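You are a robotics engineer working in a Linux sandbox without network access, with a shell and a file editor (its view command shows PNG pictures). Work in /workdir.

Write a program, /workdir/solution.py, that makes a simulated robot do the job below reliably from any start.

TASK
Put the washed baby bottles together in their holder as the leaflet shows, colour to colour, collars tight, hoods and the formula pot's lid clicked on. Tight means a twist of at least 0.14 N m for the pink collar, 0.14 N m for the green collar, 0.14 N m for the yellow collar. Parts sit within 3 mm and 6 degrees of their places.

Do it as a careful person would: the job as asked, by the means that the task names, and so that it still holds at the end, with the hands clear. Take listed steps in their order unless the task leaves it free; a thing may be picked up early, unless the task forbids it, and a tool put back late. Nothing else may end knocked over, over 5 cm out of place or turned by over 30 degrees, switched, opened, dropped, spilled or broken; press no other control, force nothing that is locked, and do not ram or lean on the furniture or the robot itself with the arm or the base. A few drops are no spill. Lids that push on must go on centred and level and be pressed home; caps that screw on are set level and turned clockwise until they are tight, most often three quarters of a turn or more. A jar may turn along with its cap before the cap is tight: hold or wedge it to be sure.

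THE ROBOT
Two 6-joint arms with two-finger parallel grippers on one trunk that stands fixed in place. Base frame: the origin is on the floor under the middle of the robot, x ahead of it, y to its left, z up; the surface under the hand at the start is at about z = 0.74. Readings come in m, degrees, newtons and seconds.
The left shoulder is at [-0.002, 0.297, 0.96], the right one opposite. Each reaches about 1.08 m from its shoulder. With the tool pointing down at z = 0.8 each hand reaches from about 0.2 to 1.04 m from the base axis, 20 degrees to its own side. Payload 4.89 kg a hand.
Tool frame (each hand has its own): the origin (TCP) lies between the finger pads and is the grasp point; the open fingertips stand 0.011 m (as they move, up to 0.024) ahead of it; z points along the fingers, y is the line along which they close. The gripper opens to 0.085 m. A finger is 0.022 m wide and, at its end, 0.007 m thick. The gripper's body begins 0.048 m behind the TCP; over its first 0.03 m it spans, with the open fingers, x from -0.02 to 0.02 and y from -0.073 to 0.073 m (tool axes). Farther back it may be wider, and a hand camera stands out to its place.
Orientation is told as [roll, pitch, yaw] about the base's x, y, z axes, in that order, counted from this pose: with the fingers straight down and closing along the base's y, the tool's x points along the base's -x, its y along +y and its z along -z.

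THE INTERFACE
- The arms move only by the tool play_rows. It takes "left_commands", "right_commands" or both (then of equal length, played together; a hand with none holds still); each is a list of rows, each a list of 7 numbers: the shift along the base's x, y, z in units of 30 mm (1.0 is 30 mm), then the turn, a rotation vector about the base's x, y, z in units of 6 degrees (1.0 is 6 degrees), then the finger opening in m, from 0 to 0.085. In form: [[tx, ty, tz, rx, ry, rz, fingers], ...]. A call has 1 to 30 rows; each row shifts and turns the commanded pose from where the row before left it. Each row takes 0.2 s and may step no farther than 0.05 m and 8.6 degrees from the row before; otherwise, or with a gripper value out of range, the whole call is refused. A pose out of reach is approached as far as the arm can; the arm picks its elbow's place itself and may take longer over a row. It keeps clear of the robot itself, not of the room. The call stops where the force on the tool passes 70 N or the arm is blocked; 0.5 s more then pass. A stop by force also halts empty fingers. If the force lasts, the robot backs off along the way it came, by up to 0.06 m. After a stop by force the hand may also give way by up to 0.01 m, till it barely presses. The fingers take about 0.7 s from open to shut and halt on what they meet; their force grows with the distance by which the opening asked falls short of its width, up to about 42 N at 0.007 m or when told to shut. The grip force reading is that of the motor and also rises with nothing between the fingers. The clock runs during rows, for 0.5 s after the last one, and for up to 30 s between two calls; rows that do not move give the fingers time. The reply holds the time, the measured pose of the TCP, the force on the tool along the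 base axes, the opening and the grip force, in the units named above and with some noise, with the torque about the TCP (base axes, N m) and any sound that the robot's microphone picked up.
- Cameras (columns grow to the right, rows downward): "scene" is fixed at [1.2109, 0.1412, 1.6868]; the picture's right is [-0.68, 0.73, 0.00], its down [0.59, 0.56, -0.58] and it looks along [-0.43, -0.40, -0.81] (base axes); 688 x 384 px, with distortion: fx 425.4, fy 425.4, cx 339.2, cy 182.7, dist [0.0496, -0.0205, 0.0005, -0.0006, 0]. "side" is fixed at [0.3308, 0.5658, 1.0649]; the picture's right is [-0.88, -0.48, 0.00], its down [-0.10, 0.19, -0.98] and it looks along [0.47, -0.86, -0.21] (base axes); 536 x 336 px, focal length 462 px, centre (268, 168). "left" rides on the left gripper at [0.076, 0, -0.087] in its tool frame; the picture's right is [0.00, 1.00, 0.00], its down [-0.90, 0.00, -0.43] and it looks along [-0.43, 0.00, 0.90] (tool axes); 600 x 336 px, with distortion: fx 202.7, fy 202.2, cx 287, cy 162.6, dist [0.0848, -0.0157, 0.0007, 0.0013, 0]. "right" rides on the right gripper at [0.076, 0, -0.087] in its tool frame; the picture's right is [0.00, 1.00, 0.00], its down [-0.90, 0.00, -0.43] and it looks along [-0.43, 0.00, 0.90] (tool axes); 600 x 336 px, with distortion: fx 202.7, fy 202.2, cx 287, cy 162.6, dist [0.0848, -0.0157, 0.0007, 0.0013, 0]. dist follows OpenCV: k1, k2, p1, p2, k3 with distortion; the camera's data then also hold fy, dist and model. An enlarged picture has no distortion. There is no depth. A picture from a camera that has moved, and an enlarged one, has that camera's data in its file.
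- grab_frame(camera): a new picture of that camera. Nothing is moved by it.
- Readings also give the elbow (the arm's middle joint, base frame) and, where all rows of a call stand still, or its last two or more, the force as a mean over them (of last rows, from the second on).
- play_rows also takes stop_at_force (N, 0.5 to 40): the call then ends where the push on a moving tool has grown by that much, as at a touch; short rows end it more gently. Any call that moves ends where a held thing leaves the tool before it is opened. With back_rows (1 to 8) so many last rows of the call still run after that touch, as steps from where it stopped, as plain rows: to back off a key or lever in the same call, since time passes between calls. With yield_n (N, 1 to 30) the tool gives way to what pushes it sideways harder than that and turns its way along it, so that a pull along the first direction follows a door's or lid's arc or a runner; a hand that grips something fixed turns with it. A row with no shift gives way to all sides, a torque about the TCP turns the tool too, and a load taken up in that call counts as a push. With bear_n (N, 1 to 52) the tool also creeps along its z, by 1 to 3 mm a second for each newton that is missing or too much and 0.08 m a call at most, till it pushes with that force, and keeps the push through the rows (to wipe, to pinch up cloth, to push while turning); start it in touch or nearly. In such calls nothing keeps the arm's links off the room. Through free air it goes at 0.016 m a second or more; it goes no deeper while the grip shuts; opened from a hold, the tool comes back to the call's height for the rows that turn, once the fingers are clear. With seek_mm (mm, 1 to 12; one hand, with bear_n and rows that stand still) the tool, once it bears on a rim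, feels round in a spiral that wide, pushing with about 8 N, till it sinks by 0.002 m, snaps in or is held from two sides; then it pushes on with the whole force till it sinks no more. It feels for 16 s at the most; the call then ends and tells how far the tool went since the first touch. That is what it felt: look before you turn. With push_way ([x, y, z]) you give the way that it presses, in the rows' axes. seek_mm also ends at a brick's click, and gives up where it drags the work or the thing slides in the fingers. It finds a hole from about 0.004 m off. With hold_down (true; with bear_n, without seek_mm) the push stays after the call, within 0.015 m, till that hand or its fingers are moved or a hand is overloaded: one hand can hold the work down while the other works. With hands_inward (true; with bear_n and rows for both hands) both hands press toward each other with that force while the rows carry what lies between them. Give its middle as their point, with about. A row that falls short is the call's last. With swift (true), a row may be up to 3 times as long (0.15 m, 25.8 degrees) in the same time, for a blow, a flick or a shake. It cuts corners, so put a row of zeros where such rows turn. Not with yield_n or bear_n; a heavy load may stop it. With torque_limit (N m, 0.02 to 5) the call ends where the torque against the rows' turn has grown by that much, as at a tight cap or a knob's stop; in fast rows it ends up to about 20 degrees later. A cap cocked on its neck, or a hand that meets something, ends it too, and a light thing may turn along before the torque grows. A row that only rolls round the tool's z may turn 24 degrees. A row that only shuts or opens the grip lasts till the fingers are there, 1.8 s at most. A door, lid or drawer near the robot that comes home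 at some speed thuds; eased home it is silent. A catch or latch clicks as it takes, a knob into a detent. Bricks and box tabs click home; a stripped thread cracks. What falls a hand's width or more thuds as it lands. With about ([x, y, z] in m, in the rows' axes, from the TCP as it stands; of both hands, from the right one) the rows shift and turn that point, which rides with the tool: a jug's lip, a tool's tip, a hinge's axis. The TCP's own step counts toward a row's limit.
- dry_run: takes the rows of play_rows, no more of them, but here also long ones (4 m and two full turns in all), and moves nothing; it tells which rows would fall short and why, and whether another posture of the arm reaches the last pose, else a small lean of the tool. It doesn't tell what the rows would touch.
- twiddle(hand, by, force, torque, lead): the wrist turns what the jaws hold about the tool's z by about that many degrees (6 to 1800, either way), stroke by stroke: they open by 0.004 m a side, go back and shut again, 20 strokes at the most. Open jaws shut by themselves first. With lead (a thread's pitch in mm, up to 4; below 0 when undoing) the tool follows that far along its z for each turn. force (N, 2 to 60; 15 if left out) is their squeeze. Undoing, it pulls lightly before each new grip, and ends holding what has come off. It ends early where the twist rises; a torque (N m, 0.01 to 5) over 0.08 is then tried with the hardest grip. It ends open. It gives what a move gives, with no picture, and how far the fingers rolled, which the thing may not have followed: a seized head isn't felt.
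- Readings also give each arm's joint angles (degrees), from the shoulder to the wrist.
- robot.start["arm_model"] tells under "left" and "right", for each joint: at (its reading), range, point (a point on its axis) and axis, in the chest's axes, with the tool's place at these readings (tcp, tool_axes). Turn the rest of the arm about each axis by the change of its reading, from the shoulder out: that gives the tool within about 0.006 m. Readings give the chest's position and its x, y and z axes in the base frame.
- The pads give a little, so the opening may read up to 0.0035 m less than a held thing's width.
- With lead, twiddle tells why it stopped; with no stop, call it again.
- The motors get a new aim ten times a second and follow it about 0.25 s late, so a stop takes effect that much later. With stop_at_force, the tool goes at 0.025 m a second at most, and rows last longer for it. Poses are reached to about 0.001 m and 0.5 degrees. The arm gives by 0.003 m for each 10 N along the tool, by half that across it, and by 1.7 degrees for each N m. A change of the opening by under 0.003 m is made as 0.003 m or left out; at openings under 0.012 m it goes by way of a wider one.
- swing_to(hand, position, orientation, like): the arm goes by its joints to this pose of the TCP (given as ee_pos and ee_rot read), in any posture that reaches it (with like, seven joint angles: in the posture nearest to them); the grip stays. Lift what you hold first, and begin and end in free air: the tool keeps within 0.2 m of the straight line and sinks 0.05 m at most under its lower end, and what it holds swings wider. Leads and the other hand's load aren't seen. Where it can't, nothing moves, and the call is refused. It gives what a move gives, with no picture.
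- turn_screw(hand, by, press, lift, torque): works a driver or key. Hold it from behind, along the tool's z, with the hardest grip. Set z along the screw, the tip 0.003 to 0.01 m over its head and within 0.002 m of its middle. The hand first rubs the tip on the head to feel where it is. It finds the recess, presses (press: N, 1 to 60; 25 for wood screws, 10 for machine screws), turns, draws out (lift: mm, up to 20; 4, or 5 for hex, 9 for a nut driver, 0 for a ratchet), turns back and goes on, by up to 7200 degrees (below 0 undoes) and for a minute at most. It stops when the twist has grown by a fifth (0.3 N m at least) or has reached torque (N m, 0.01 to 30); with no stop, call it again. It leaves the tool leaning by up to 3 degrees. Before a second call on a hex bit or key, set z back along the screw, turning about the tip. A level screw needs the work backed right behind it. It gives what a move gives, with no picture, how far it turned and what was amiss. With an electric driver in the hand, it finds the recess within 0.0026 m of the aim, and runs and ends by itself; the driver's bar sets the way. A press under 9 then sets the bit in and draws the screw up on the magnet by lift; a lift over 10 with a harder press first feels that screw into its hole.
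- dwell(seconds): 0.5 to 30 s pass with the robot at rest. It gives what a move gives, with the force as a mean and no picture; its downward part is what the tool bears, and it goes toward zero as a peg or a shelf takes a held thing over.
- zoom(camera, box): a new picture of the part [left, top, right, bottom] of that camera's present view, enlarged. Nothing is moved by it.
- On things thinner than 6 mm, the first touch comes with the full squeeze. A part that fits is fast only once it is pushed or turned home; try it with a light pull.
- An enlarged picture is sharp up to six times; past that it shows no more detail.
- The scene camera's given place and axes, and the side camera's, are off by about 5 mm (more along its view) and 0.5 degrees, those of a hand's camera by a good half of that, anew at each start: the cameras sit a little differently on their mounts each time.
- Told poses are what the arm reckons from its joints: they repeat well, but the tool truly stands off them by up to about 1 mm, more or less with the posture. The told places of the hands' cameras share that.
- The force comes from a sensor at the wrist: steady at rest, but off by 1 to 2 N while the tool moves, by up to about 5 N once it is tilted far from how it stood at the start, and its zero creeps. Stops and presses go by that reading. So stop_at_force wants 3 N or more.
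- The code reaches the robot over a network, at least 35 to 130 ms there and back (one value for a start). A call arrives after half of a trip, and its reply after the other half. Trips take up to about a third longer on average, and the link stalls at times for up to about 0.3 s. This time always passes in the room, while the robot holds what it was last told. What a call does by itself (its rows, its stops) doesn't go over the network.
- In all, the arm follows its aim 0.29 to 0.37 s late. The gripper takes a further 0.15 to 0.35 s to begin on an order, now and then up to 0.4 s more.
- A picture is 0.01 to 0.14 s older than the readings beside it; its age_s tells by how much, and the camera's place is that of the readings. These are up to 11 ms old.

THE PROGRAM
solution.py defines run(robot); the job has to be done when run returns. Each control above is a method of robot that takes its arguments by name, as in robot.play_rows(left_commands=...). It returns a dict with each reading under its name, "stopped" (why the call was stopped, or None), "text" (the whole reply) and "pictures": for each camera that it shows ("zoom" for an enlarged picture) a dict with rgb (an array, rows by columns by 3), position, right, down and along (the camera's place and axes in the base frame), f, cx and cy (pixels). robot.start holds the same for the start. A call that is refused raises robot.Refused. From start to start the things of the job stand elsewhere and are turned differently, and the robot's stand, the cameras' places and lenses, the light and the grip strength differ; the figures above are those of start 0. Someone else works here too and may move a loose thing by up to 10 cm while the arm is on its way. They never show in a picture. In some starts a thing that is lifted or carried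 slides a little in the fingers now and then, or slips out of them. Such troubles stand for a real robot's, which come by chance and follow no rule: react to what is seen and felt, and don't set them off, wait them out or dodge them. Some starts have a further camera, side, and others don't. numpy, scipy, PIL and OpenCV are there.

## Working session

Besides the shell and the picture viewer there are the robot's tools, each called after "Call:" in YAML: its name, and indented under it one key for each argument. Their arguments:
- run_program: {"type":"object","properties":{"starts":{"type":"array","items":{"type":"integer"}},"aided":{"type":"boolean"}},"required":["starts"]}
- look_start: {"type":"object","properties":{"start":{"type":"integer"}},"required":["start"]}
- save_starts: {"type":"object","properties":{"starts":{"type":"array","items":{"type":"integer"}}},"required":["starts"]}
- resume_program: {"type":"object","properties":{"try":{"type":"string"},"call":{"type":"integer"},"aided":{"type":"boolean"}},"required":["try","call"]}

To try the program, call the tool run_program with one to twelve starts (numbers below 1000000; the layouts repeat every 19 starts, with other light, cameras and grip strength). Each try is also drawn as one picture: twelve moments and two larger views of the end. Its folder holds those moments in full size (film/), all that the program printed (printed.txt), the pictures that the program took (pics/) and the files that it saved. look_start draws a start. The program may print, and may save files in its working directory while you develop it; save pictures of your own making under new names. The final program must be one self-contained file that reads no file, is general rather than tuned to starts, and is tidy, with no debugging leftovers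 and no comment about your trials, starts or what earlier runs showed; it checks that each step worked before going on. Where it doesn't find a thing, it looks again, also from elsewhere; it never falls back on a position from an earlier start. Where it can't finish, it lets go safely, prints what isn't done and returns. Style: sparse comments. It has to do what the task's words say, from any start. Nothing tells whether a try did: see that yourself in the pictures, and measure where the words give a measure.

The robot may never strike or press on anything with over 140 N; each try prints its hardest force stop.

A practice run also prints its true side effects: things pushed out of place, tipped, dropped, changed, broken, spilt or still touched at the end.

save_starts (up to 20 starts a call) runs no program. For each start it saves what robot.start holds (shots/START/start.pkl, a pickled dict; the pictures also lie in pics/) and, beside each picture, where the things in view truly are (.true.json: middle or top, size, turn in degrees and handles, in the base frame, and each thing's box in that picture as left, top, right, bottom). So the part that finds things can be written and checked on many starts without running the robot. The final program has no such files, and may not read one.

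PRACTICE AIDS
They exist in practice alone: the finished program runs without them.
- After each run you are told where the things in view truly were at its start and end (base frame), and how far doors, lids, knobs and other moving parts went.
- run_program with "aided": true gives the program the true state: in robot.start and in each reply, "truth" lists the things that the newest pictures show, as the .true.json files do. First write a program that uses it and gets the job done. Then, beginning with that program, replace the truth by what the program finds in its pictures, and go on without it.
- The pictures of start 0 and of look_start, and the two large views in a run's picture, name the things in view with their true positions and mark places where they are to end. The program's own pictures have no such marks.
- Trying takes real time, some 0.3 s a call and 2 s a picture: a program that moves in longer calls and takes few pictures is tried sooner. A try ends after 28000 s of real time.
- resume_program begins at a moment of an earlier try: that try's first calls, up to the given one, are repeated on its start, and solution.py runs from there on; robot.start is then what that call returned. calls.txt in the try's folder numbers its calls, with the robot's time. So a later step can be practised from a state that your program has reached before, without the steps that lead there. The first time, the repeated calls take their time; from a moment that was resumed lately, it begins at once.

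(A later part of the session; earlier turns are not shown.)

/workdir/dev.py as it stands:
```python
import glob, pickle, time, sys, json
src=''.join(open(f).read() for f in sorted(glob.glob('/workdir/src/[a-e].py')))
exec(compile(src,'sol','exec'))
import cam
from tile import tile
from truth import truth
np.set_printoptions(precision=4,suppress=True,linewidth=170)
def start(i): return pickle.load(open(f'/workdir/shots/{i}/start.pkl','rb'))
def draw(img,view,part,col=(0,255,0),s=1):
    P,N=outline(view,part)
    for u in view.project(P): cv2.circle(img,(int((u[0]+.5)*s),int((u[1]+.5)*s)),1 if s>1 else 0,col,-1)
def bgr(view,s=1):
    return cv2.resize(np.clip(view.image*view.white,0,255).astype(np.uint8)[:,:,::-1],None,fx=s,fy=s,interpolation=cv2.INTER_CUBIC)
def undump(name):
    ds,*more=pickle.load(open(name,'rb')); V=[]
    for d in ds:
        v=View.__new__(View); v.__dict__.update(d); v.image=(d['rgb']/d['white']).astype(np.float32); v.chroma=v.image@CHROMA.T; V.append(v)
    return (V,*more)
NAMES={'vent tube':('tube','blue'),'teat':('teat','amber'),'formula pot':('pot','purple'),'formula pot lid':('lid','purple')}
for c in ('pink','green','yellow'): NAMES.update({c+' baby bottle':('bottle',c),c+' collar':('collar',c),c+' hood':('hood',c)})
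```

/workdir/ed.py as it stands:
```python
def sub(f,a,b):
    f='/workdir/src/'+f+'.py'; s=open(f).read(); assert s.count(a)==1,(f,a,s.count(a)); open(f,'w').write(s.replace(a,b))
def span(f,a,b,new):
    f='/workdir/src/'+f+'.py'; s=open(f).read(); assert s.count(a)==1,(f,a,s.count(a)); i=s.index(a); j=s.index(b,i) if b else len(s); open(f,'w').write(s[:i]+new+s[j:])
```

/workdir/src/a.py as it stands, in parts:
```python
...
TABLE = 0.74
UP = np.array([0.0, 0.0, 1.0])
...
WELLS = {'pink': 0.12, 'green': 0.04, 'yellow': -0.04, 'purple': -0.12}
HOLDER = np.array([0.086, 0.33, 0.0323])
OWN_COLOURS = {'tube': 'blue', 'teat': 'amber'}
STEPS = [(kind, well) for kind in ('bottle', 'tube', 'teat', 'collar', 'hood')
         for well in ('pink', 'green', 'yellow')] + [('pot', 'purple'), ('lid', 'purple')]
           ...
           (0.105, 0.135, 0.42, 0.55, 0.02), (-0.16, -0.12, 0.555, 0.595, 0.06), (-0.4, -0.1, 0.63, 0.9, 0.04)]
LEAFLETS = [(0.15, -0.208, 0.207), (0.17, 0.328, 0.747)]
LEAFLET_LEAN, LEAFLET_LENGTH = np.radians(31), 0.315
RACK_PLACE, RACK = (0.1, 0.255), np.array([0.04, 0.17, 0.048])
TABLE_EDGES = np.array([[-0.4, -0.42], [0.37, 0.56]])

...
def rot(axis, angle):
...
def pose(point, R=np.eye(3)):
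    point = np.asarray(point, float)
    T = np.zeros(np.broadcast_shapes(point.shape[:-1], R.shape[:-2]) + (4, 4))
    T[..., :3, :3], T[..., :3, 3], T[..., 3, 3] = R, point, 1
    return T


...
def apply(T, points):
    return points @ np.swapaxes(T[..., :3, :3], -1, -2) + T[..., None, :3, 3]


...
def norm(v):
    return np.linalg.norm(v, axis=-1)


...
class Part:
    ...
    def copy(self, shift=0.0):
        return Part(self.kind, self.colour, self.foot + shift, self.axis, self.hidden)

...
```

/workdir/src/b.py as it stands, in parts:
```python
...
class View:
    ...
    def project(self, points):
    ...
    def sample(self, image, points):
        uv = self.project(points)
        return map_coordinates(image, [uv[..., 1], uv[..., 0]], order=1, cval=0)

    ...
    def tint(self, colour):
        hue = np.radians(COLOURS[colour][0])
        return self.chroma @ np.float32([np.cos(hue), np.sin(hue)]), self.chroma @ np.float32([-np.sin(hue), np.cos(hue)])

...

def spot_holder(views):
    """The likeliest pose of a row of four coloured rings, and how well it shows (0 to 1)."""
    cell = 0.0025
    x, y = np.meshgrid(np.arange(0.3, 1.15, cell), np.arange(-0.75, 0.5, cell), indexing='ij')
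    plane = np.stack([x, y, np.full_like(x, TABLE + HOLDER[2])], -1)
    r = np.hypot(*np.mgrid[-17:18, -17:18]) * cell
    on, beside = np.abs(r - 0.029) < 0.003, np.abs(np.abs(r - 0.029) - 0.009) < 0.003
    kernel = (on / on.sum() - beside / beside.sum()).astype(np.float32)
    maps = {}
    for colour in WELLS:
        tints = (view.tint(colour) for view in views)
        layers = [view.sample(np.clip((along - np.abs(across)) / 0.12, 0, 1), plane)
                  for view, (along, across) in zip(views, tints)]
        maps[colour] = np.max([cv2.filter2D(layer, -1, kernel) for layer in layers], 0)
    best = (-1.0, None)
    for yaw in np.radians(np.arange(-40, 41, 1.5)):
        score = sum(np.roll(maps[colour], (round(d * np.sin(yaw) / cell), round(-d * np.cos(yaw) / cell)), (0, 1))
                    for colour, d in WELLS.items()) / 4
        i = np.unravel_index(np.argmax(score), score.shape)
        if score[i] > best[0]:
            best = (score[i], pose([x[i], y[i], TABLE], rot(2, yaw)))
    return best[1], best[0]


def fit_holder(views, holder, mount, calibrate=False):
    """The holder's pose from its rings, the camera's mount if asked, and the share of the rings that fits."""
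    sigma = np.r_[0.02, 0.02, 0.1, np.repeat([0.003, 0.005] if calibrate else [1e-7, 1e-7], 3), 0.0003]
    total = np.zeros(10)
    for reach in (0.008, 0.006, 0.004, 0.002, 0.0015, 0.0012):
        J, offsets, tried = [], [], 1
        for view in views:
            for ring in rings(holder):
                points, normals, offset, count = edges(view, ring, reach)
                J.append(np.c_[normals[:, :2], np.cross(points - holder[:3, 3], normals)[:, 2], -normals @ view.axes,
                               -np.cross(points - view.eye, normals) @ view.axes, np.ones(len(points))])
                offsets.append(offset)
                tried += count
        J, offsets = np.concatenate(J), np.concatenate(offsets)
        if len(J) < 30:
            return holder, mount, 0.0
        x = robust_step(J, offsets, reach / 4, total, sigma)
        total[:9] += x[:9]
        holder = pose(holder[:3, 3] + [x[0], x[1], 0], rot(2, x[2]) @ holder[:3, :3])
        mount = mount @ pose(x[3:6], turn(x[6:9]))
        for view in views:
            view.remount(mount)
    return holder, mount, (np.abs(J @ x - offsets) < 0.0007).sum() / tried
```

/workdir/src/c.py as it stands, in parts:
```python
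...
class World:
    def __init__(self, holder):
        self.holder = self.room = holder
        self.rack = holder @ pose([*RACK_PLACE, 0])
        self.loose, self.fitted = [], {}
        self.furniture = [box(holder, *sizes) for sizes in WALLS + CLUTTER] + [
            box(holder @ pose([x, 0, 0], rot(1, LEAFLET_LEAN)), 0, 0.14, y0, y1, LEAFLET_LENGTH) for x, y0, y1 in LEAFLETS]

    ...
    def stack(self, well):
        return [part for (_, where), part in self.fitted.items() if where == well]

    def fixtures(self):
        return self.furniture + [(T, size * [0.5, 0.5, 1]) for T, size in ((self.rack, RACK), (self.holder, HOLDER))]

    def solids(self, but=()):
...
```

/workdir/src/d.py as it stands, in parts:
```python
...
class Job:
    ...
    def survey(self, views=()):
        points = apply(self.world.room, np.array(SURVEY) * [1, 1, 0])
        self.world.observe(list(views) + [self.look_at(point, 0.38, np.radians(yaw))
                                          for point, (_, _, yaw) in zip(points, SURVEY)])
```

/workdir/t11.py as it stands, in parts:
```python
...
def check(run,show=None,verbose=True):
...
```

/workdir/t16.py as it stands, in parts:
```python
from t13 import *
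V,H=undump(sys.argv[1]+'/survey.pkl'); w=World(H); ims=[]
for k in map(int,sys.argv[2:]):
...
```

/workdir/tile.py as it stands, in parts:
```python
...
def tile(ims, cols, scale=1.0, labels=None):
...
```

```bash
cd /workdir && cat > t17.py <<'EOF'
from t11 import *
def rundir(i): return f'runs/0{25 if i<10 else 26}_start{i}'
if __name__=='__main__':
  for i in map(int,sys.argv[1:]):
    w,V=check(rundir(i))
    pickle.dump((w.holder,[(p.kind,p.colour,p.foot,p.axis,p.hidden) for p in w.loose]),open(f'v/w{i}.pkl','wb'))
EOF
(python3 t17.py 0 1 2 3 4 5 6 7 8 9 > v/o1.txt &  python3 t17.py 10 11 12 13 14 15 16 17 18 > v/o2.txt; wait); cat v/o1.txt v/o2.txt | sed 's/runs.0.._//'
```

```text
start0 t=1.5 maxerr 3.7 [(0.77, 'collar', 'pink'), (0.77, 'hood', 'yellow')] MISS [] EXTRA [('lid', 'purple', [0.271, -0.324, 0.007], 0, 0.8)]
start1 t=4.9 maxerr 1.4 [(0.58, 'hood', 'yellow'), (0.75, 'bottle', 'yellow')] MISS [('tube', 'blue', array([0.787, 0.044, 0.751]))] EXTRA [('lid', 'purple', [0.178, -0.267, 0.006], 0, 0.87)]
start2 t=4.0 maxerr 4.9 [(0.71, 'hood', 'yellow'), (0.73, 'collar', 'pink')] MISS [] EXTRA [('lid', 'purple', [0.099, -0.13, 0.007], 0, 0.85)]
start3 t=3.7 maxerr 3.3 [(0.57, 'tube', 'blue'), (0.71, 'collar', 'green')] MISS [] EXTRA [('lid', 'purple', [0.213, -0.275, 0.006], 0, 0.91)]
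start4 t=1.7 maxerr 3.9 [(0.76, 'tube', 'blue'), (0.77, 'teat', 'amber')] MISS [] EXTRA [('lid', 'purple', [0.14, -0.378, 0.007], 0, 0.9)]
start5 t=2.2 maxerr 1.8 [(0.7, 'hood', 'yellow'), (0.75, 'tube', 'blue')] MISS [] EXTRA [('lid', 'purple', [-0.132, -0.342, 0.007], 0, 0.88)]
start6 t=3.2 maxerr 3.2 [(0.74, 'tube', 'blue'), (0.78, 'collar', 'green')] MISS [] EXTRA [('lid', 'purple', [0.083, -0.268, 0.007], 0, 0.9)]
start7 t=4.0 maxerr 3.1 [(0.73, 'tube', 'blue'), (0.76, 'tube', 'blue')] MISS [] EXTRA [('lid', 'purple', [0.187, -0.29, 0.007], 0, 0.91)]
start8 t=4.6 maxerr 3.2 [(0.54, 'bottle', 'yellow'), (0.7, 'tube', 'blue')] MISS [] EXTRA [('lid', 'purple', [0.071, -0.361, 0.007], 0, 0.62)]
start9 t=1.6 maxerr 2.5 [(0.75, 'collar', 'pink'), (0.82, 'collar', 'green')] MISS [] EXTRA [('lid', 'purple', [0.111, -0.221, 0.006], 0, 0.89)]
start10 t=3.4 maxerr 4.0 [(0.54, 'tube', 'blue'), (0.75, 'bottle', 'yellow')] MISS [] EXTRA [('lid', 'purple', [0.085, -0.215, 0.007], 0, 0.86)]
start11 t=3.2 maxerr 4.4 [(0.7, 'tube', 'blue'), (0.72, 'bottle', 'yellow')] MISS [] EXTRA [('lid', 'purple', [0.052, -0.373, 0.006], 0, 0.76)]
start12 t=2.1 maxerr 2.8 [(0.71, 'bottle', 'yellow'), (0.74, 'hood', 'green')] MISS [] EXTRA [('lid', 'purple', [0.09, -0.104, 0.007], 0, 0.9)]
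start13 t=3.1 maxerr 3.2 [(0.66, 'hood', 'yellow'), (0.72, 'tube', 'blue')] MISS [] EXTRA [('lid', 'purple', [-0.074, -0.341, 0.006], 0, 0.92)]
start14 t=2.0 maxerr 2.8 [(0.61, 'collar', 'green'), (0.7, 'collar', 'pink')] MISS [] EXTRA [('lid', 'purple', [0.045, -0.25, 0.007], 0, 0.86)]
start15 t=3.7 maxerr 4.0 [(0.67, 'collar', 'pink'), (0.72, 'collar', 'green')] MISS [('tube', 'blue', array([0.777, 0.134, 0.751]))] EXTRA [('lid', 'purple', [-0.28, -0.22, 0.007], 0, 0.89), ('tube', 'blue', [0.18, 0.376, 0.012], 81, 0.54)]
start16 t=3.6 maxerr 2.4 [(0.67, 'tube', 'blue'), (0.73, 'bottle', 'yellow')] MISS [] EXTRA [('lid', 'purple', [0.268, -0.274, 0.006], 0, 0.86)]
start17 t=2.9 maxerr 1.8 [(0.74, 'bottle', 'yellow'), (0.74, 'teat', 'amber')] MISS [] EXTRA [('lid', 'purple', [-0.035, -0.235, 0.006], 0, 0.91)]
start18 t=2.9 maxerr 2.7 [(0.7, 'tube', 'blue'), (0.76, 'bottle', 'yellow')] MISS [] EXTRA [('lid', 'purple', [0.005, -0.396, 0.006], 0, 0.81)]
```

```bash
cd /workdir && cat > t18.py <<'EOF'
from t17 import *
ims=[]
for i in range(19):
    V,H=undump(rundir(i)+'/survey.pkl'); v=V[0]
    y,x=np.meshgrid(np.arange(-0.26,0.42,0.0012),np.arange(0.06,0.21,0.0012))
    P=apply(H,np.stack([x,y,0*x],-1).reshape(-1,3)).reshape(x.shape+(3,))
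    im=np.stack([v.sample(v.image[...,k],P) for k in (2,1,0)],-1); im=np.clip(im*170,0,255).astype(np.uint8).copy()
    for xx in (0.15,0.17): im[int((xx-0.06)/0.0012),::4]=(0,0,255)
    for yy in (-0.208,0.207,0.328): im[80::2,int((yy+0.26)/0.0012)]=(0,0,255)
    cv2.putText(im,str(i),(5,20),0,0.7,(0,255,255),2); ims.append(im)
cv2.imwrite('v/a.png',tile(ims,3))
EOF
python3 t18.py && echo ok
```

```text
ok
```

View /workdir/v/a.png

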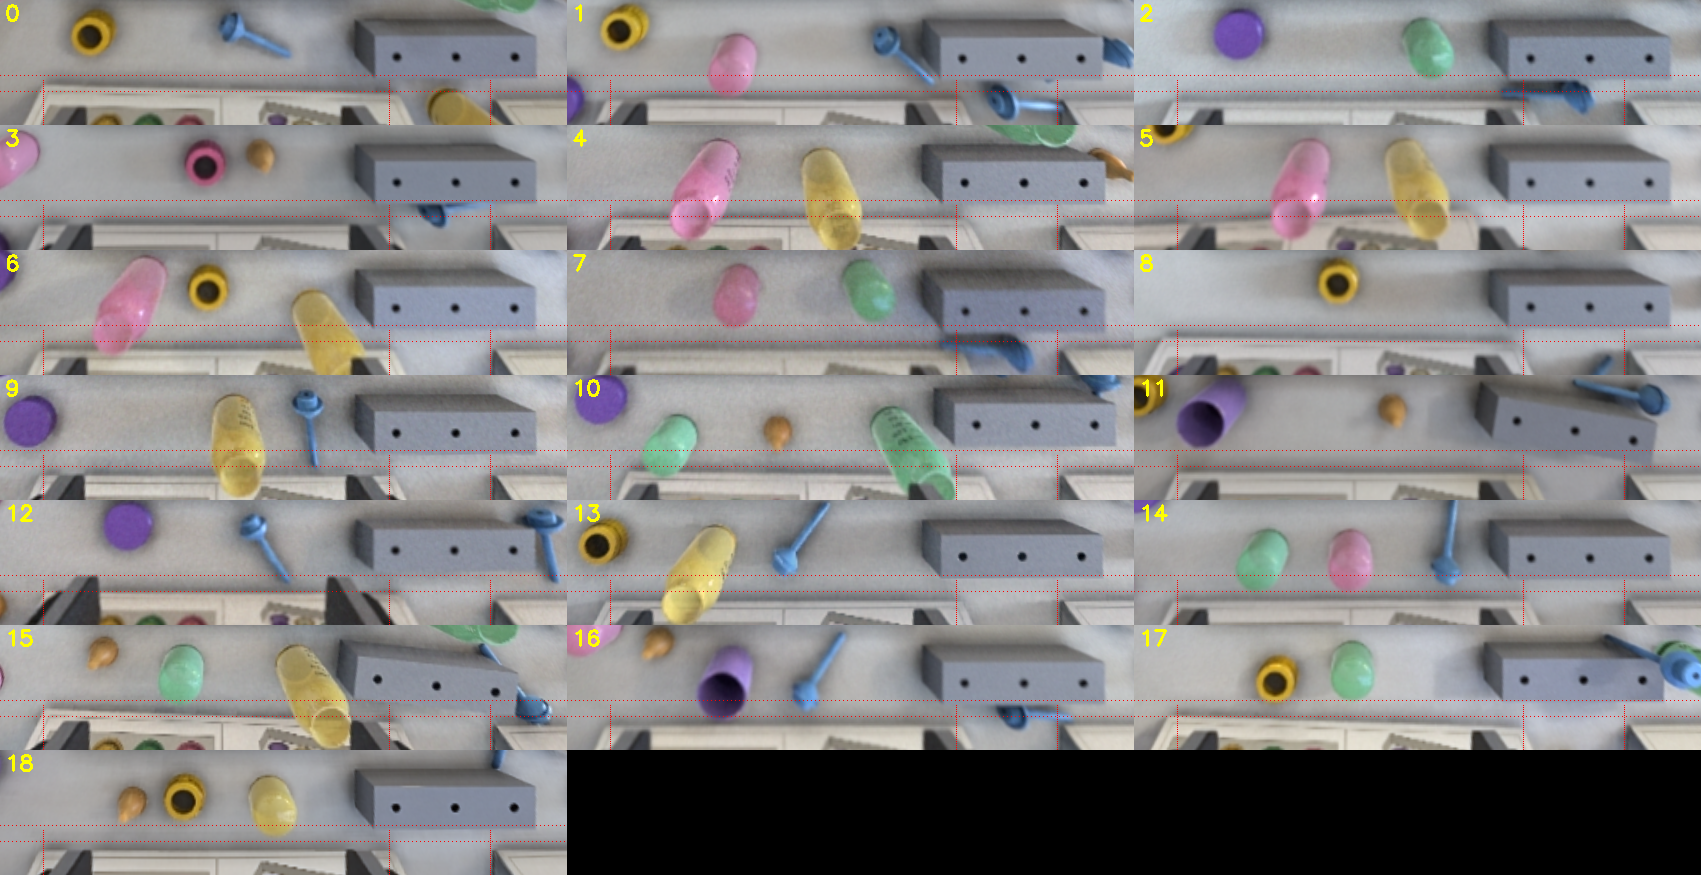

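```bash
cd /workdir && cat > t19.py <<'EOF'
from t17 import *
ims=[]
for i,p in ((17,(0.731,0.152,0.786)),(15,(0.777,0.134,0.751)),(1,(0.787,0.044,0.751))):
    V,H=undump(rundir(i)+'/survey.pkl')
    for k in (0,2,7,8,9):
        v=V[k]; u=v.project(np.array(p)).astype(int).clip(0,[600,336]); im=np.pad(bgr(v,3),((170,170),(170,170),(0,0)))[u[1]*3:u[1]*3+340,u[0]*3:u[0]*3+340].copy()
        cv2.putText(im,f'{i}/{k}',(5,20),0,0.7,(0,255,255),2); ims.append(im)
cv2.imwrite('v/a.png',tile(ims,5))
EOF
python3 t19.py && echo ok
```

```text
ok
```

View /workdir/v/a.png

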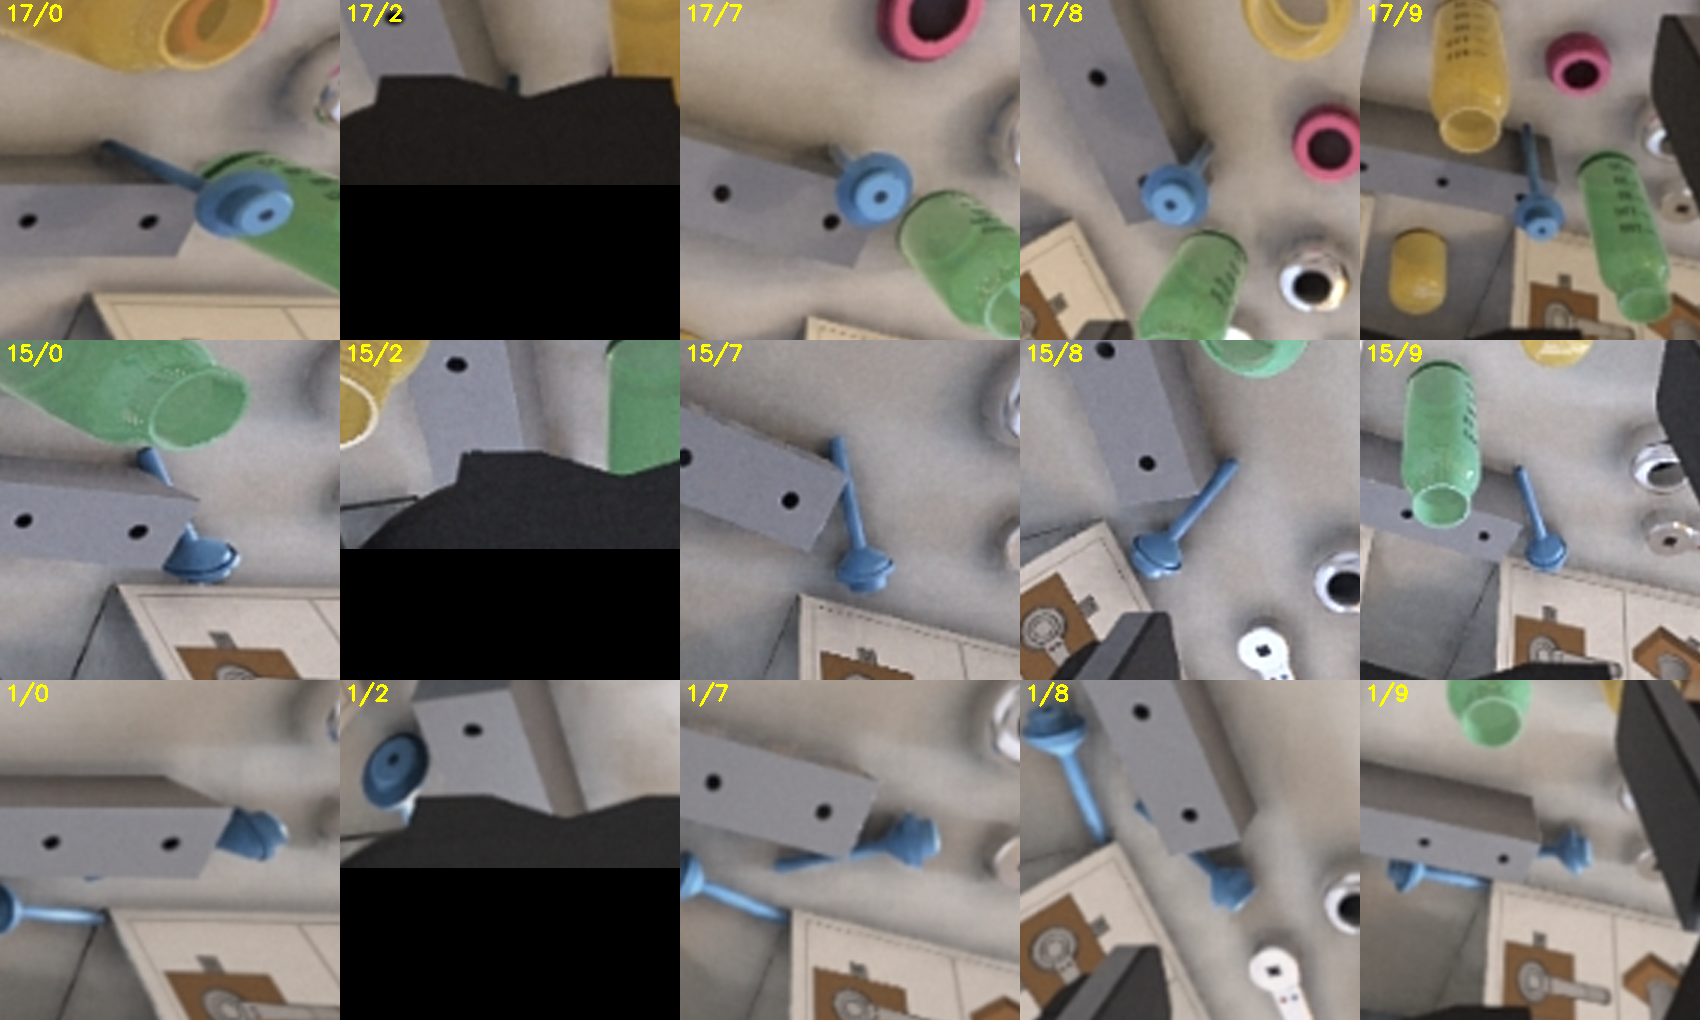

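```bash
cd /workdir && cat > t20.py <<'EOF'
from t17 import *
ims=[]
V,H=undump(rundir(13)+'/survey.pkl')
for z in (0.042,0.045,0.048,0.051):
    y,x=np.meshgrid(np.arange(0.14,0.36,0.0005),np.arange(0.06,0.14,0.0005))
    P=apply(H,np.stack([x,y,0*x+z],-1).reshape(-1,3)).reshape(x.shape+(3,))
    im=np.stack([V[k].sample(V[k].image[...,1],P) for k in (0,7,8)],-1); im=np.clip(im*200,0,255).astype(np.uint8).copy()
    for xx in np.arange(0.08,0.125,0.01): im[int(round((xx-0.06)/0.0005)),::5]=(0,0,255)
    for yy in np.arange(0.16,0.345,0.01): im[::5,int(round((yy-0.14)/0.0005))]=(0,0,255) if round(yy*100)%5 else (0,255,255)
    cv2.putText(im,str(z),(5,20),0,0.6,(0,255,255),1); ims.append(cv2.resize(im,None,fx=1.8,fy=1.8))
cv2.imwrite('v/a.png',tile(ims,2))
# leaflet plane by photo-consistency
from scipy.optimize import minimize
for i in range(19):
    V,H=undump(rundir(i)+'/survey.pkl'); G=[cv2.GaussianBlur(v.image[...,1],(0,0),1.0)-cv2.GaussianBlur(v.image[...,1],(0,0),6) for v in V]
    def cost(p,yr):
        y,s=np.meshgrid(np.arange(*yr,0.004),np.arange(0.03,0.28,0.004)); a=np.radians(p[1]); 
        P=apply(H,np.stack([p[0]+s*np.sin(a)+p[2]*(y-np.mean(yr)),y,s*np.cos(a)],-1).reshape(-1,3)); tot=0
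        S=[(V[k].sample(G[k],P),V[k].sample(V[k].open,P)>0) for k in (0,6,7,3)]
        for a in range(4):
            for b in range(a):
                m=S[a][1]&S[b][1]; tot+=(S[a][0]*S[b][0]*m).sum()/np.sqrt((S[a][0]**2*m).sum()*(S[b][0]**2*m).sum()+1e-9)*min(1,m.sum()/500)
        return -tot
    best=min((cost((x,a,0),(-0.19,0.19)),x,a) for x in np.arange(0.15,0.2,0.006) for a in np.arange(20,40,2.5))
    r=minimize(lambda p:cost(p*[0.01,3,0.02],(-0.19,0.19)),np.array([best[1]/0.01,best[2]/3,0.01]),method='Nelder-Mead',options=dict(maxfev=80))
    print(i,(r.x*[0.01,3,0.02]).round(3),round(r.fun,2),end=' | ')
EOF
python3 t20.py && echo ok
```

```text
0 [ 0.161 29.936  0.   ] -3.86 | 1 [ 0.173 30.171  0.   ] -4.46 | 2 [ 0.173 29.855  0.   ] -3.76 | 3 [ 0.173 30.276  0.   ] -4.13 | 4 [ 0.166 29.808  0.   ] -4.99 | 5 [ 0.159 30.745  0.   ] -4.17 | 6 [ 0.174 30.15   0.   ] -4.35 | 7 [ 0.173 29.977  0.   ] -4.4 | 8 [ 0.161 30.111  0.   ] -4.65 | 9 [ 0.174 30.003  0.   ] -4.55 | 10 [ 0.172 29.942  0.   ] -4.09 | 11 [ 0.17  30.295  0.   ] -4.48 | 12 [ 0.165 30.011  0.   ] -3.56 | 13 [ 0.174 30.122  0.   ] -4.67 | 14 [ 0.175 29.612  0.   ] -4.5 | 15 [ 0.164 29.741  0.   ] -3.95 | 16 [ 0.173 30.312  0.   ] -5.13 | 17 [ 0.17 30.01  0.  ] -4.05 | 18 [ 0.172 30.339  0.   ] -3.96 | ok
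```

View /workdir/v/a.png

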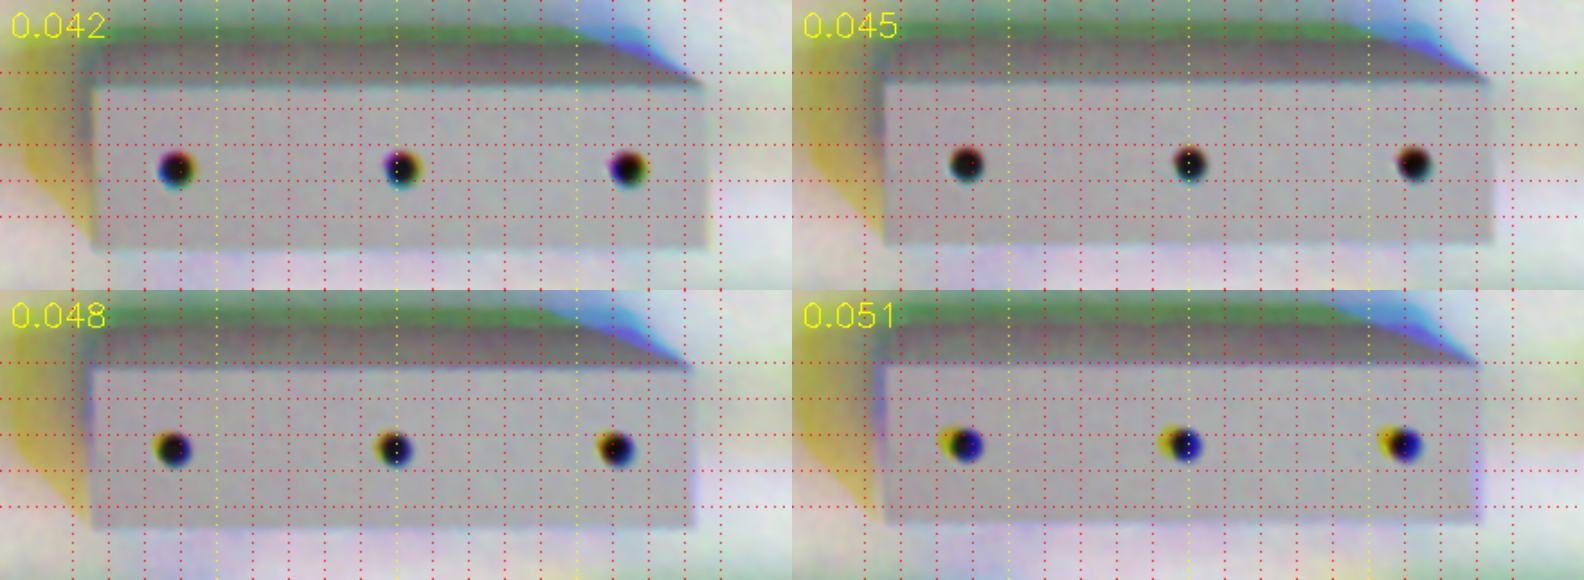

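```bash
cd /workdir && cat > p1.py <<'EOF'
from ed import *
sub('a',"""LEAFLETS = [(0.15, -0.208, 0.207), (0.17, 0.328, 0.747)]
LEAFLET_LEAN, LEAFLET_LENGTH = np.radians(31), 0.315
RACK_PLACE, RACK = (0.1, 0.255), np.array([0.04, 0.17, 0.048])
""","""LEAFLETS = [(0.16, -0.215, 0.215), (0.17, 0.328, 0.747)]
LEAFLET_LEAN, LEAFLET_LENGTH = np.radians(30), 0.315
""")
sub('a',"HOLDER = np.array([0.086, 0.33, 0.0323])\n","HOLDER = np.array([0.086, 0.33, 0.0323])\nRACK, RACK_HOLES = np.array([0.045, 0.169, 0.045]), (-0.062, 0, 0.062)\n")
span('b',"def spot_holder(views):","def fit_holder",'''CELL = 0.0025
GRID = np.stack(np.meshgrid(np.arange(0.3, 1.15, CELL), np.arange(-0.75, 0.5, CELL), [TABLE], indexing='ij'), -1)[:, :, 0]
RADII = np.hypot(*np.mgrid[-17:18, -17:18]) * CELL


def contrast(layer, on, beside):
    return cv2.filter2D(layer, -1, (on / on.sum() - beside / beside.sum()).astype(np.float32))


def best_row(maps, places, widest):
    """The pose at which marks at these places along y show best in their maps, and how well (0 to 1)."""
    best = (None, -1.0)
    for yaw in np.radians(np.arange(-widest, widest + 1, 1.5)):
        score = np.mean([np.roll(layer, (round(d * np.sin(yaw) / CELL), round(-d * np.cos(yaw) / CELL)), (0, 1))
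                         for layer, d in zip(maps, places)], 0)
        i = np.unravel_index(np.argmax(score), score.shape)
        if score[i] > best[1]:
            best = (pose(GRID[i], rot(2, yaw)), score[i])
    return best


def spot_holder(views):
    on, beside = np.abs(RADII - 0.029) < 0.003, np.abs(np.abs(RADII - 0.029) - 0.009) < 0.003
    maps = []
    for colour in WELLS:
        tints = (view.tint(colour) for view in views)
        layers = [view.sample(np.clip((along - np.abs(across)) / 0.12, 0, 1), GRID + UP * HOLDER[2])
                  for view, (along, across) in zip(views, tints)]
        maps.append(np.max([contrast(layer, on, beside) for layer in layers], 0))
    return best_row(maps, WELLS.values(), 40)


def spot_rack(views):
    """Finds the tube rack by its three dark holes."""
    total, count = 0, 1
    for view in views:
        grey, seen = (view.sample(image, GRID + UP * RACK[2]) for image in (view.image.max(-1), view.open))
        seen = cv2.erode(seen, np.ones((11, 11)))
        spot = contrast(np.clip(1 - grey / 0.6, 0, 1), RADII < 0.003, np.abs(RADII - 0.01) < 0.003)
        total, count = total + seen * spot, count + seen
    return best_row([total / count] * 3, RACK_HOLES, 90)


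''')
sub('c',"        self.rack = holder @ pose([*RACK_PLACE, 0])\n","        self.rack = None\n")
sub('c',"""        return self.furniture + [(T, size * [0.5, 0.5, 1]) for T, size in ((self.rack, RACK), (self.holder, HOLDER))]
""","""        return self.furniture + self.blocks()

    def blocks(self):
        return [(T, size * [0.5, 0.5, 1]) for T, size in ((self.rack, RACK), (self.holder, HOLDER)) if T is not None]
""")
EOF
python3 p1.py && cat > t21.py <<'EOF'
from t17 import *
for i in range(19):
    V,H=undump(rundir(i)+'/survey.pkl'); t=time.time(); R,s=spot_rack(V); t=time.time()-t; L=np.linalg.inv(H)@R
    s1=spot_rack(V[:1]);s2=spot_rack(V[7:8])
    print(i,L[:2,3],np.degrees(np.arctan2(L[1,0],L[0,0])).round(),round(s,2),round(t,2),round(spot_holder(V[:1])[1],2),[(round(s[1],2),norm(s[0][:3,3]-R[:3,3]).round(3)) for s in (s1,s2)])
EOF
python3 t21.py | sed 's/np.float..//g'
```

```text
0 [0.1045 0.2505] -1.0 0.38 0.39 0.93 [((0.34), (0.0)), ((0.34), (0.004))]
1 [0.1055 0.2499] -0.0 0.42 0.3 0.96 [((0.28), (0.0)), ((0.29), (0.0))]
2 [0.1052 0.2515] -1.0 0.23 0.29 0.91 [((0.22), (0.002)), ((0.27), (0.004))]
3 [0.1064 0.2507] -0.0 0.4 0.28 0.94 [((0.28), (0.002)), ((0.31), (0.002))]
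4 [0.1033 0.2492] 0.0 0.39 0.28 0.93 [((0.29), (0.002)), ((0.3), (0.002))]
5 [0.1055 0.2488] 0.0 0.27 0.29 0.92 [((0.14), (0.0)), ((0.19), (0.002))]
6 [0.1051 0.2502] -1.0 0.37 0.29 0.89 [((0.26), (0.0)), ((0.26), (0.002))]
7 [0.1039 0.2499] 0.0 0.42 0.27 0.91 [((0.25), (0.0)), ((0.28), (0.0))]
8 [0.1048 0.2497] -0.0 0.33 0.29 0.95 [((0.23), (0.0)), ((0.24), (0.0))]
9 [0.1042 0.2494] 0.0 0.54 0.29 0.92 [((0.34), (0.0)), ((0.37), (0.0))]
10 [0.0972 0.2632] -0.0 0.4 0.29 0.94 [((0.28), (0.0)), ((0.29), (0.0))]
11 [0.1039 0.2339] -9.0 0.42 0.29 0.94 [((0.28), (0.003)), ((0.31), (0.0))]
12 [0.1053 0.2512] -0.0 0.31 0.29 0.92 [((0.28), (0.0)), ((0.27), (0.004))]
13 [0.105 0.251] 0.0 0.49 0.28 0.94 [((0.33), (0.0)), ((0.33), (0.0))]
14 [0.1061 0.2507] -0.0 0.42 0.28 0.92 [((0.26), (0.002)), ((0.31), (0.002))]
15 [0.1078 0.2291] -8.0 0.45 0.28 0.91 [((0.35), (0.0)), ((0.31), (0.003))]
16 [0.1054 0.2494] 0.0 0.32 0.29 0.94 [((0.23), (0.0)), ((0.21), (0.002))]
17 [0.1022 0.2439] 0.0 0.44 0.3 0.92 [((0.32), (0.0)), ((0.3), (0.0))]
18 [0.1057 0.2497] -0.0 0.54 0.3 0.87 [((0.39), (0.0)), ((0.34), (0.0))]
```

```bash
cd /workdir && cat e5.py | head -60; ls runs | tail -32 | tr '\n' ' '; tail -40 runs/021_start0/printed.txt | cut -c1-170
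```

```text
def tr(robot,name,cam='side'):
    r=robot.grab_frame(camera=cam)
    T=r['truth']; T=T['things'] if isinstance(T,dict) else T
    return [{k:v for k,v in t.items() if k not in('box','name')} for t in T if t['name']==name]
def run(robot):
    g = Rig(robot); g.grip[h]=0.058
    g.line(h,at(WELL,0.22,160))
    pick(g,at([0.5745,-0.425],0.036,0),0.07,0.0,'hood',up=0.2)
    W=WELL+[0.0012,0]
    g.joint(h,at(W,0.22,0)); g.line(h,at(W,0.175,0),step=0.012,hold=1); settle(g,at(W,0.175,0)); handzoom(robot)
    g.line(h,at(W,0.14,0),step=0.003,stop_at_force=3); g.show(h,'touch'); sidezoom(robot,[*WELL,0.87]); print(tr(robot,'pink hood'))
    g.play(h,[],hold=3,bear_n=6,seek_mm=3); g.show(h,'seek'); print(tr(robot,'pink hood'))
    for F in (10,15,20,25,30):
        g.play(h,[],hold=5,bear_n=F); g.show(h,f'F{F}')
    print(tr(robot,'pink hood')); sidezoom(robot,[*WELL,0.87])
    g.play(h,[],grip=0.058,hold=1); g.line(h,at(WELL,0.25,0)); handzoom(robot); print(tr(robot,'pink hood'))
013_start0 014_start0 015_start0 016_start0 017_start0 018_start0 019_start0 020_start0 021_start0 022_start0 023_start0 024_start17 024_start7 025_start0 025_start1 025_start2 025_start3 025_start4 025_start5 025_start6 025_start7 025_start8 025_start9 026_start10 026_start11 026_start12 026_start13 026_start14 026_start15 026_start16 026_start17 026_start18  293.8 [0.6313, -0.1331, 0.8992] [0.3, 66.9, -179.9] F [-0.1, 1.1, 0.2] M [0.15, -0.08, -0.17] w 0.0651 0.1 []
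 303.2 [0.8044, -0.1338, 0.808] [0.2, 66.8, -179.9] F [-0.2, 0.7, 0.0] M [0.15, -0.13, -0.13] w 0.0651 0.1 []
 305.3 [0.8043, -0.1338, 0.8082] [0.2, 66.8, -179.9] F [-0.2, 0.9, 0.2] M [0.16, -0.1, -0.13] w 0.0496 41.9 []
shut [0.807, -0.1339, 0.8704] 159.7 [-0.1, -0.5, 0.1] 0.01 []
(158.0, -77.0, 0, [0.807, -0.134, 0.801])
undo [-0.17, -0.23, -0.24, -0.25, -0.25, -0.24, -0.23, -0.23, -0.2, -0.2, -0.18, -0.2, -0.18, -0.18] (171.0, -76.0, 0, [0.807, -0.133, 0.801])
do [0.03, 0.19] (170.0, -77.0, 0, [0.807, -0.134, 0.801])
undo [-0.07, -0.17, -0.16, -0.14, -0.15, -0.12, -0.12, -0.1, -0.09, -0.1, -0.09, -0.08, -0.06, -0.05] (183.0, -76.0, 0, [0.807, -0.134, 0.801])
do [0.07, 0.08, 0.09, 0.11, 0.11, 0.1, 0.13, 0.13, 0.14, 0.14, 0.15, 0.16, 0.18, 0.18, 0.19, 0.21, 0.2, 0.24, 0.23, 0.24, 0.23, 0.24, 0.26, 0.26, 0.25, 0.26, 0.5] (158.0,
undo [0.02, -0.15, -0.23, -0.24, -0.22, -0.25, -0.24, -0.24, -0.22, -0.21, -0.21, -0.18, -0.19, -0.18] (170.0, -76.0, 0, [0.807, -0.133, 0.801])
```

```bash
cd /workdir && ls runs/019_start0 runs/020_start0; for r in 019 020; do echo == $r; tail -22 runs/${r}_start0/printed.txt | cut -c1-150; done; grep -n "bear" runs/020_start0/calls.txt | tail -3 | cut -c1-250; cat src/core0.py | sed -n 1,5p
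```

```text
runs/019_start0:
calls.txt
film
film.png
pics
printed.txt
solution.py

runs/020_start0:
calls.txt
film
film.png
printed.txt
solution.py
== 019
 285.1 [0.7599, -0.0452, 1.0338] [26.3, 54.7, -144.5] F [-0.6, 1.1, -0.2] M [0.12, -0.14, -0.17] w 0.0651 0.0 ['left hand out of reach, approached as 
 288.1 [0.752, -0.0853, 0.9691] [26.0, 63.9, -149.3] F [-1.6, 3.8, 3.5] M [0.1, -0.09, -0.16] w 0.0672 0.0 ['stops so far: 1, the hardest at 99 N', 's
 289.8 [0.7511, -0.0854, 0.9681] [25.1, 63.7, -150.2] F [-0.1, 0.6, -0.1] M [0.18, -0.11, -0.1] w 0.0 25.1 ['stops so far: 1, the hardest at 99 N']
shut [0.7998, -0.1371, 0.8525] 161.4 [0.0, 4.2, 8.6] 0.08 []
(158.0, -70.0, 3, [0.805, -0.136, 0.802])
undo [0.05, 0.03, -0.01, -0.02, -0.03, -0.03, -0.03, 0.01, -0.02, -0.01, -0.02, -0.02, -0.01, 0.0] (158.0, -56.0, 2, [0.805, -0.136, 0.802])
do [0.04, 0.05, 0.04, 0.05, 0.08, 0.04, 0.08, 0.09, 0.05, 0.07, 0.06, 0.09, 0.1, 0.11, 0.09, 0.15] (158.0, -71.0, 2, [0.806, -0.137, 0.802])
undo [0.03, 0.07, 0.03, 0.03, 0.01, 0.0, -0.04, -0.03, -0.03, -0.01, -0.02, -0.03, -0.01, -0.01] (158.0, -58.0, 2, [0.805, -0.137, 0.801])
do [0.01, 0.03, 0.04, 0.05, 0.04, 0.08, 0.07, 0.09, 0.06, 0.09, 0.1, 0.11, 0.09, 0.08, 0.09, 0.08, 0.08, 0.12, 0.1, 0.09, 0.12, 0.13, 0.15, 0.15, 0.25
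undo [0.19, 0.16, 0.07, 0.05, 0.01, 0.0, -0.01, -0.01, -0.01, -0.01, 0.0, 0.0, -0.01, -0.01] (158.0, -71.0, 2, [0.805, -0.139, 0.801])
== 020
Traceback (most recent call last):
  File "solution.py", line 263, in run
    g.joint('left',shifted(B,[-0.15,0.35,0.12]),grip=0.065); g.joint('left',shifted(B,[-0.1,0,0.06]),stop_at_force=15); g.show('left'); g.line('left',
    ~~~~~~~^^^^^^^^^^^^^^^^^^^^^^^^^^^^^^^^^^^^^^^^^^^^^^^^
  File "solution.py", line 99, in joint
    assert not np.isnan(q1).any(), T
           ^^^^^^^^^^^^^^^^^^^^^^
AssertionError: [[ 3.90731128e-01 -1.22464680e-16  9.20504853e-01  5.80859612e-01]
 [-4.78507626e-17 -1.00000000e+00 -1.12729332e-16  2.16200000e-01]
 [ 9.20504853e-01  0.00000000e+00 -3.90731128e-01  9.59258490e-01]
 [ 0.00000000e+00  0.00000000e+00  0.00000000e+00  1.00000000e+00]]
import numpy as np
import cv2
from scipy.optimize import least_squares
from scipy.spatial.transform import Rotation
```

```bash
cd /workdir && sed -n '/^def run/,$p' runs/018_start0/solution.py | cut -c1-260; tail -30 runs/018_start0/printed.txt | cut -c1-130; tail -2 runs/018_start0/calls.txt | cut -c1-200
```

```text
def run(robot):
    g = Rig(robot); g.grip[h]=0.0
    g.line(h,at(WELL,0.129,20),step=0.004,deg=2,hold=1)
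    g.play(h,[],grip=0.058,hold=1); g.line(h,at(WELL,0.135,20)); print(tr(g,robot))
    A=g.T(h); g.play(h,[pose(A[:3,3],rot(2,D(20*k))@A[:3,:3]) for k in range(1,8)],hold=2)
    settle(g,at(WELL,0.130,160))
    G=at(WELL-[0.003,0],0.068,180,-67); B=shifted(G,-G[:3,2]*0.08)
    g.joint('left',shifted(B,UP*0.15),grip=0.065); g.show('left'); g.line('left',B); g.line('left',G,step=0.01,hold=1,stop_at_force=8); g.show('left')
    g.play('left',[],grip=0.0,hold=1); g.show('left'); sidezoom(robot,[*WELL,0.85],90)
    g.play(h,[],grip=0.0,hold=1); brief(g,'shut'); print(tr(g,robot))
    def step(d):
        g.r=robot.play_rows(right_commands=[[0,0,0,0,0,d/6,0]]+[[0]*7]*2); return g.r['right_ft_torque'][2]
    def undo():
        print('undo',[step(1.0) for i in range(14)],tr(g,robot))
    undo()
    for lim in (0.12,0.3):
        o=[]
        while len(o)<30 and (not o or o[-1]<lim): o.append(step(-1.0))
        print('do',o,tr(g,robot)); undo()
(158.0, -77.0, 0, [0.806, -0.134, 0.801])
Traceback (most recent call last):
  File "solution.py", line 266, in run
    g.joint('left',shifted(B,UP*0.15),grip=0.065); g.show('left'); g.line('left',B); g.line('left',G,step=0.01,hold=1,stop_at_forc
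    ~~~~~~~^^^^^^^^^^^^^^^^^^^^^^^^^^^^^^^^^^^^^^
  File "solution.py", line 103, in joint
    return s.play(h, P[1:], **kw)
           ~~~~~~^^^^^^^^^^^^^^^^
  File "solution.py", line 90, in play
    s.r = s.robot.play_rows(**{h + '_commands': [[float(v) for v in r] for r in rows]}, **kw)
          ~~~~~~~~~~~~~~~~~^^^^^^^^^^^^^^^^^^^^^^^^^^^^^^^^^^^^^^^^^^^^^^^^^^^^^^^^^^^^^^^^^^
Refused: row 1 steps farther than a row can; nothing moved
183 277.9 s play_rows
184 283.8 s play_rows
```

```bash
cd /workdir && sed -n '/^def run/,$p' runs/017_start0/solution.py | cut -c1-240; tail -22 runs/017_start0/printed.txt | cut -c1-130
```

```text
def run(robot):
    g = Rig(robot); S=[*WELL,0.855]; g.grip[h]=0.0
    print(tr(g,robot))
    g.play(h,[],grip=0.058,hold=1)
    A=g.T(h); g.play(h,[pose(A[:3,3],rot(2,D(22*k))@A[:3,:3]) for k in range(1,7)],hold=2)
    T=at(WELL,0.129,130); settle(g,T)
    g.play(h,[],grip=0.0,hold=1); brief(g,'shut')
    def rows(rs,**kw): g.r=robot.play_rows(right_commands=[[*(np.array(r[:3])/0.03),*(np.degrees(r[3:])/6),0.0] for r in np.array(rs,float).tolist()],**kw)
    piv=np.r_[WELL,0.759]; ax=np.array([0,-1.0,0])
    def lean(d,n):
        A=g.T(h); w=ax*D(d)/n; rows([[*np.cross(w,A[:3,3]-piv),*w]]*n+[[0]*6]*2,bear_n=15)
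    def say(tag):
        A=g.T(h); F=np.array(g.r['right_force']); M=np.array(g.r['right_ft_torque'])
        print(tag,g.r['right_ee_pos'],round(np.degrees(np.arccos(-A[2,2])),1),F,M,'Mw',round((M+np.cross(A[:3,3]-piv,F))@ax,2),'tw',round(-M@A[:3,2],2),g.r['stopped'])
    lean(4,4); say('lean')
    for k in range(6):
        lean(1,2); say('lean')
        for i in range(3):
            z=g.T(h)[:3,2]
            rows([[0,0,0,*(z*D(2))]]*3+[[0]*6]*2,bear_n=15); say('  turn')
        print(tr(g,robot))
        if -np.array(g.r['right_ft_torque'])@g.T(h)[:3,2]>0.45: break
    sidezoom(robot,[*WELL,0.83],60)
  turn [0.797, -0.1339, 0.8689] 6.5 [-2.4 -2.3 15.4] [-0.06  0.27  0.08] Mw -0.17 tw 0.09 None
(163.0, -8.0, 6, [0.803, -0.134, 0.802])
lean [0.7953, -0.1339, 0.869] 7.3 [ 0.1 -0.6 15.5] [0.02 0.14 0.05] Mw -0.34 tw 0.05 None
  turn [0.7952, -0.1341, 0.8689] 7.5 [ 1.2 -0.7 15.5] [-0.04  0.36  0.09] Mw -0.68 tw 0.09 None
  turn [0.7952, -0.1341, 0.8689] 7.5 [ 0.7 -0.8 15.6] [0.   0.34 0.12] Mw -0.61 tw 0.12 None
  turn [0.7954, -0.1341, 0.8688] 7.4 [-1.1 -1.2 15.1] [-0.07  0.13  0.05] Mw -0.19 tw 0.06 None
(158.0, -21.0, 6, [0.803, -0.134, 0.803])
lean [0.7935, -0.134, 0.8688] 8.6 [ 1.  -0.7 17.2] [ 0.03  0.32 -0.01] Mw -0.67 tw -0.01 None
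  turn [0.7933, -0.1344, 0.8689] 8.8 [ 1.1 -1.5 13.9] [0.07 0.17 0.23] Mw -0.49 tw 0.22 None
  turn [0.7937, -0.1341, 0.8689] 8.5 [ 2.1 -1.9 15.4] [0.02 0.16 0.21] Mw -0.6 tw 0.2 None
  turn [0.7937, -0.1339, 0.8688] 8.8 [ 1.2 -2.  15.8] [-0.03  0.01  0.11] Mw -0.36 tw 0.11 None
(158.0, -39.0, 7, [0.802, -0.134, 0.803])
lean [0.7919, -0.1337, 0.8692] 9.8 [ 3.4 -0.7 15.3] [ 0.06  0.16 -0.01] Mw -0.77 tw -0.02 None
  turn [0.7918, -0.1338, 0.8689] 10.0 [ 1.8 -0.8 15.5] [-0.08  0.03  0.09] Mw -0.47 tw 0.1 None
  turn [0.7923, -0.1342, 0.869] 9.7 [ 2.  -2.5 14.9] [-0.04  0.02  0.28] Mw -0.47 tw 0.28 None
  turn [0.7924, -0.1347, 0.8686] 9.8 [ 3.1 -1.4 16.3] [ 0.02 -0.01  0.23] Mw -0.58 tw 0.22 None
(158.0, -57.0, 7, [0.802, -0.134, 0.803])
lean [0.7906, -0.1341, 0.869] 10.9 [ 3.4 -1.5 15.6] [ 0.04 -0.03  0.04] Mw -0.61 tw 0.03 None
  turn [0.7908, -0.1347, 0.8687] 11.1 [ 3.9 -1.  14.7] [-0.03 -0.09  0.07] Mw -0.58 tw 0.07 None
  turn [0.7905, -0.1345, 0.8686] 11.4 [ 3.4 -1.9 15.8] [-0.13 -0.27  0.17] Mw -0.37 tw 0.19 None
  turn [0.7913, -0.1347, 0.8686] 11.0 [ 3.7 -2.8 15.4] [-0.29  0.01  0.22] Mw -0.66 tw 0.27 None
(158.0, -75.0, 7, [0.801, -0.134, 0.803])
```

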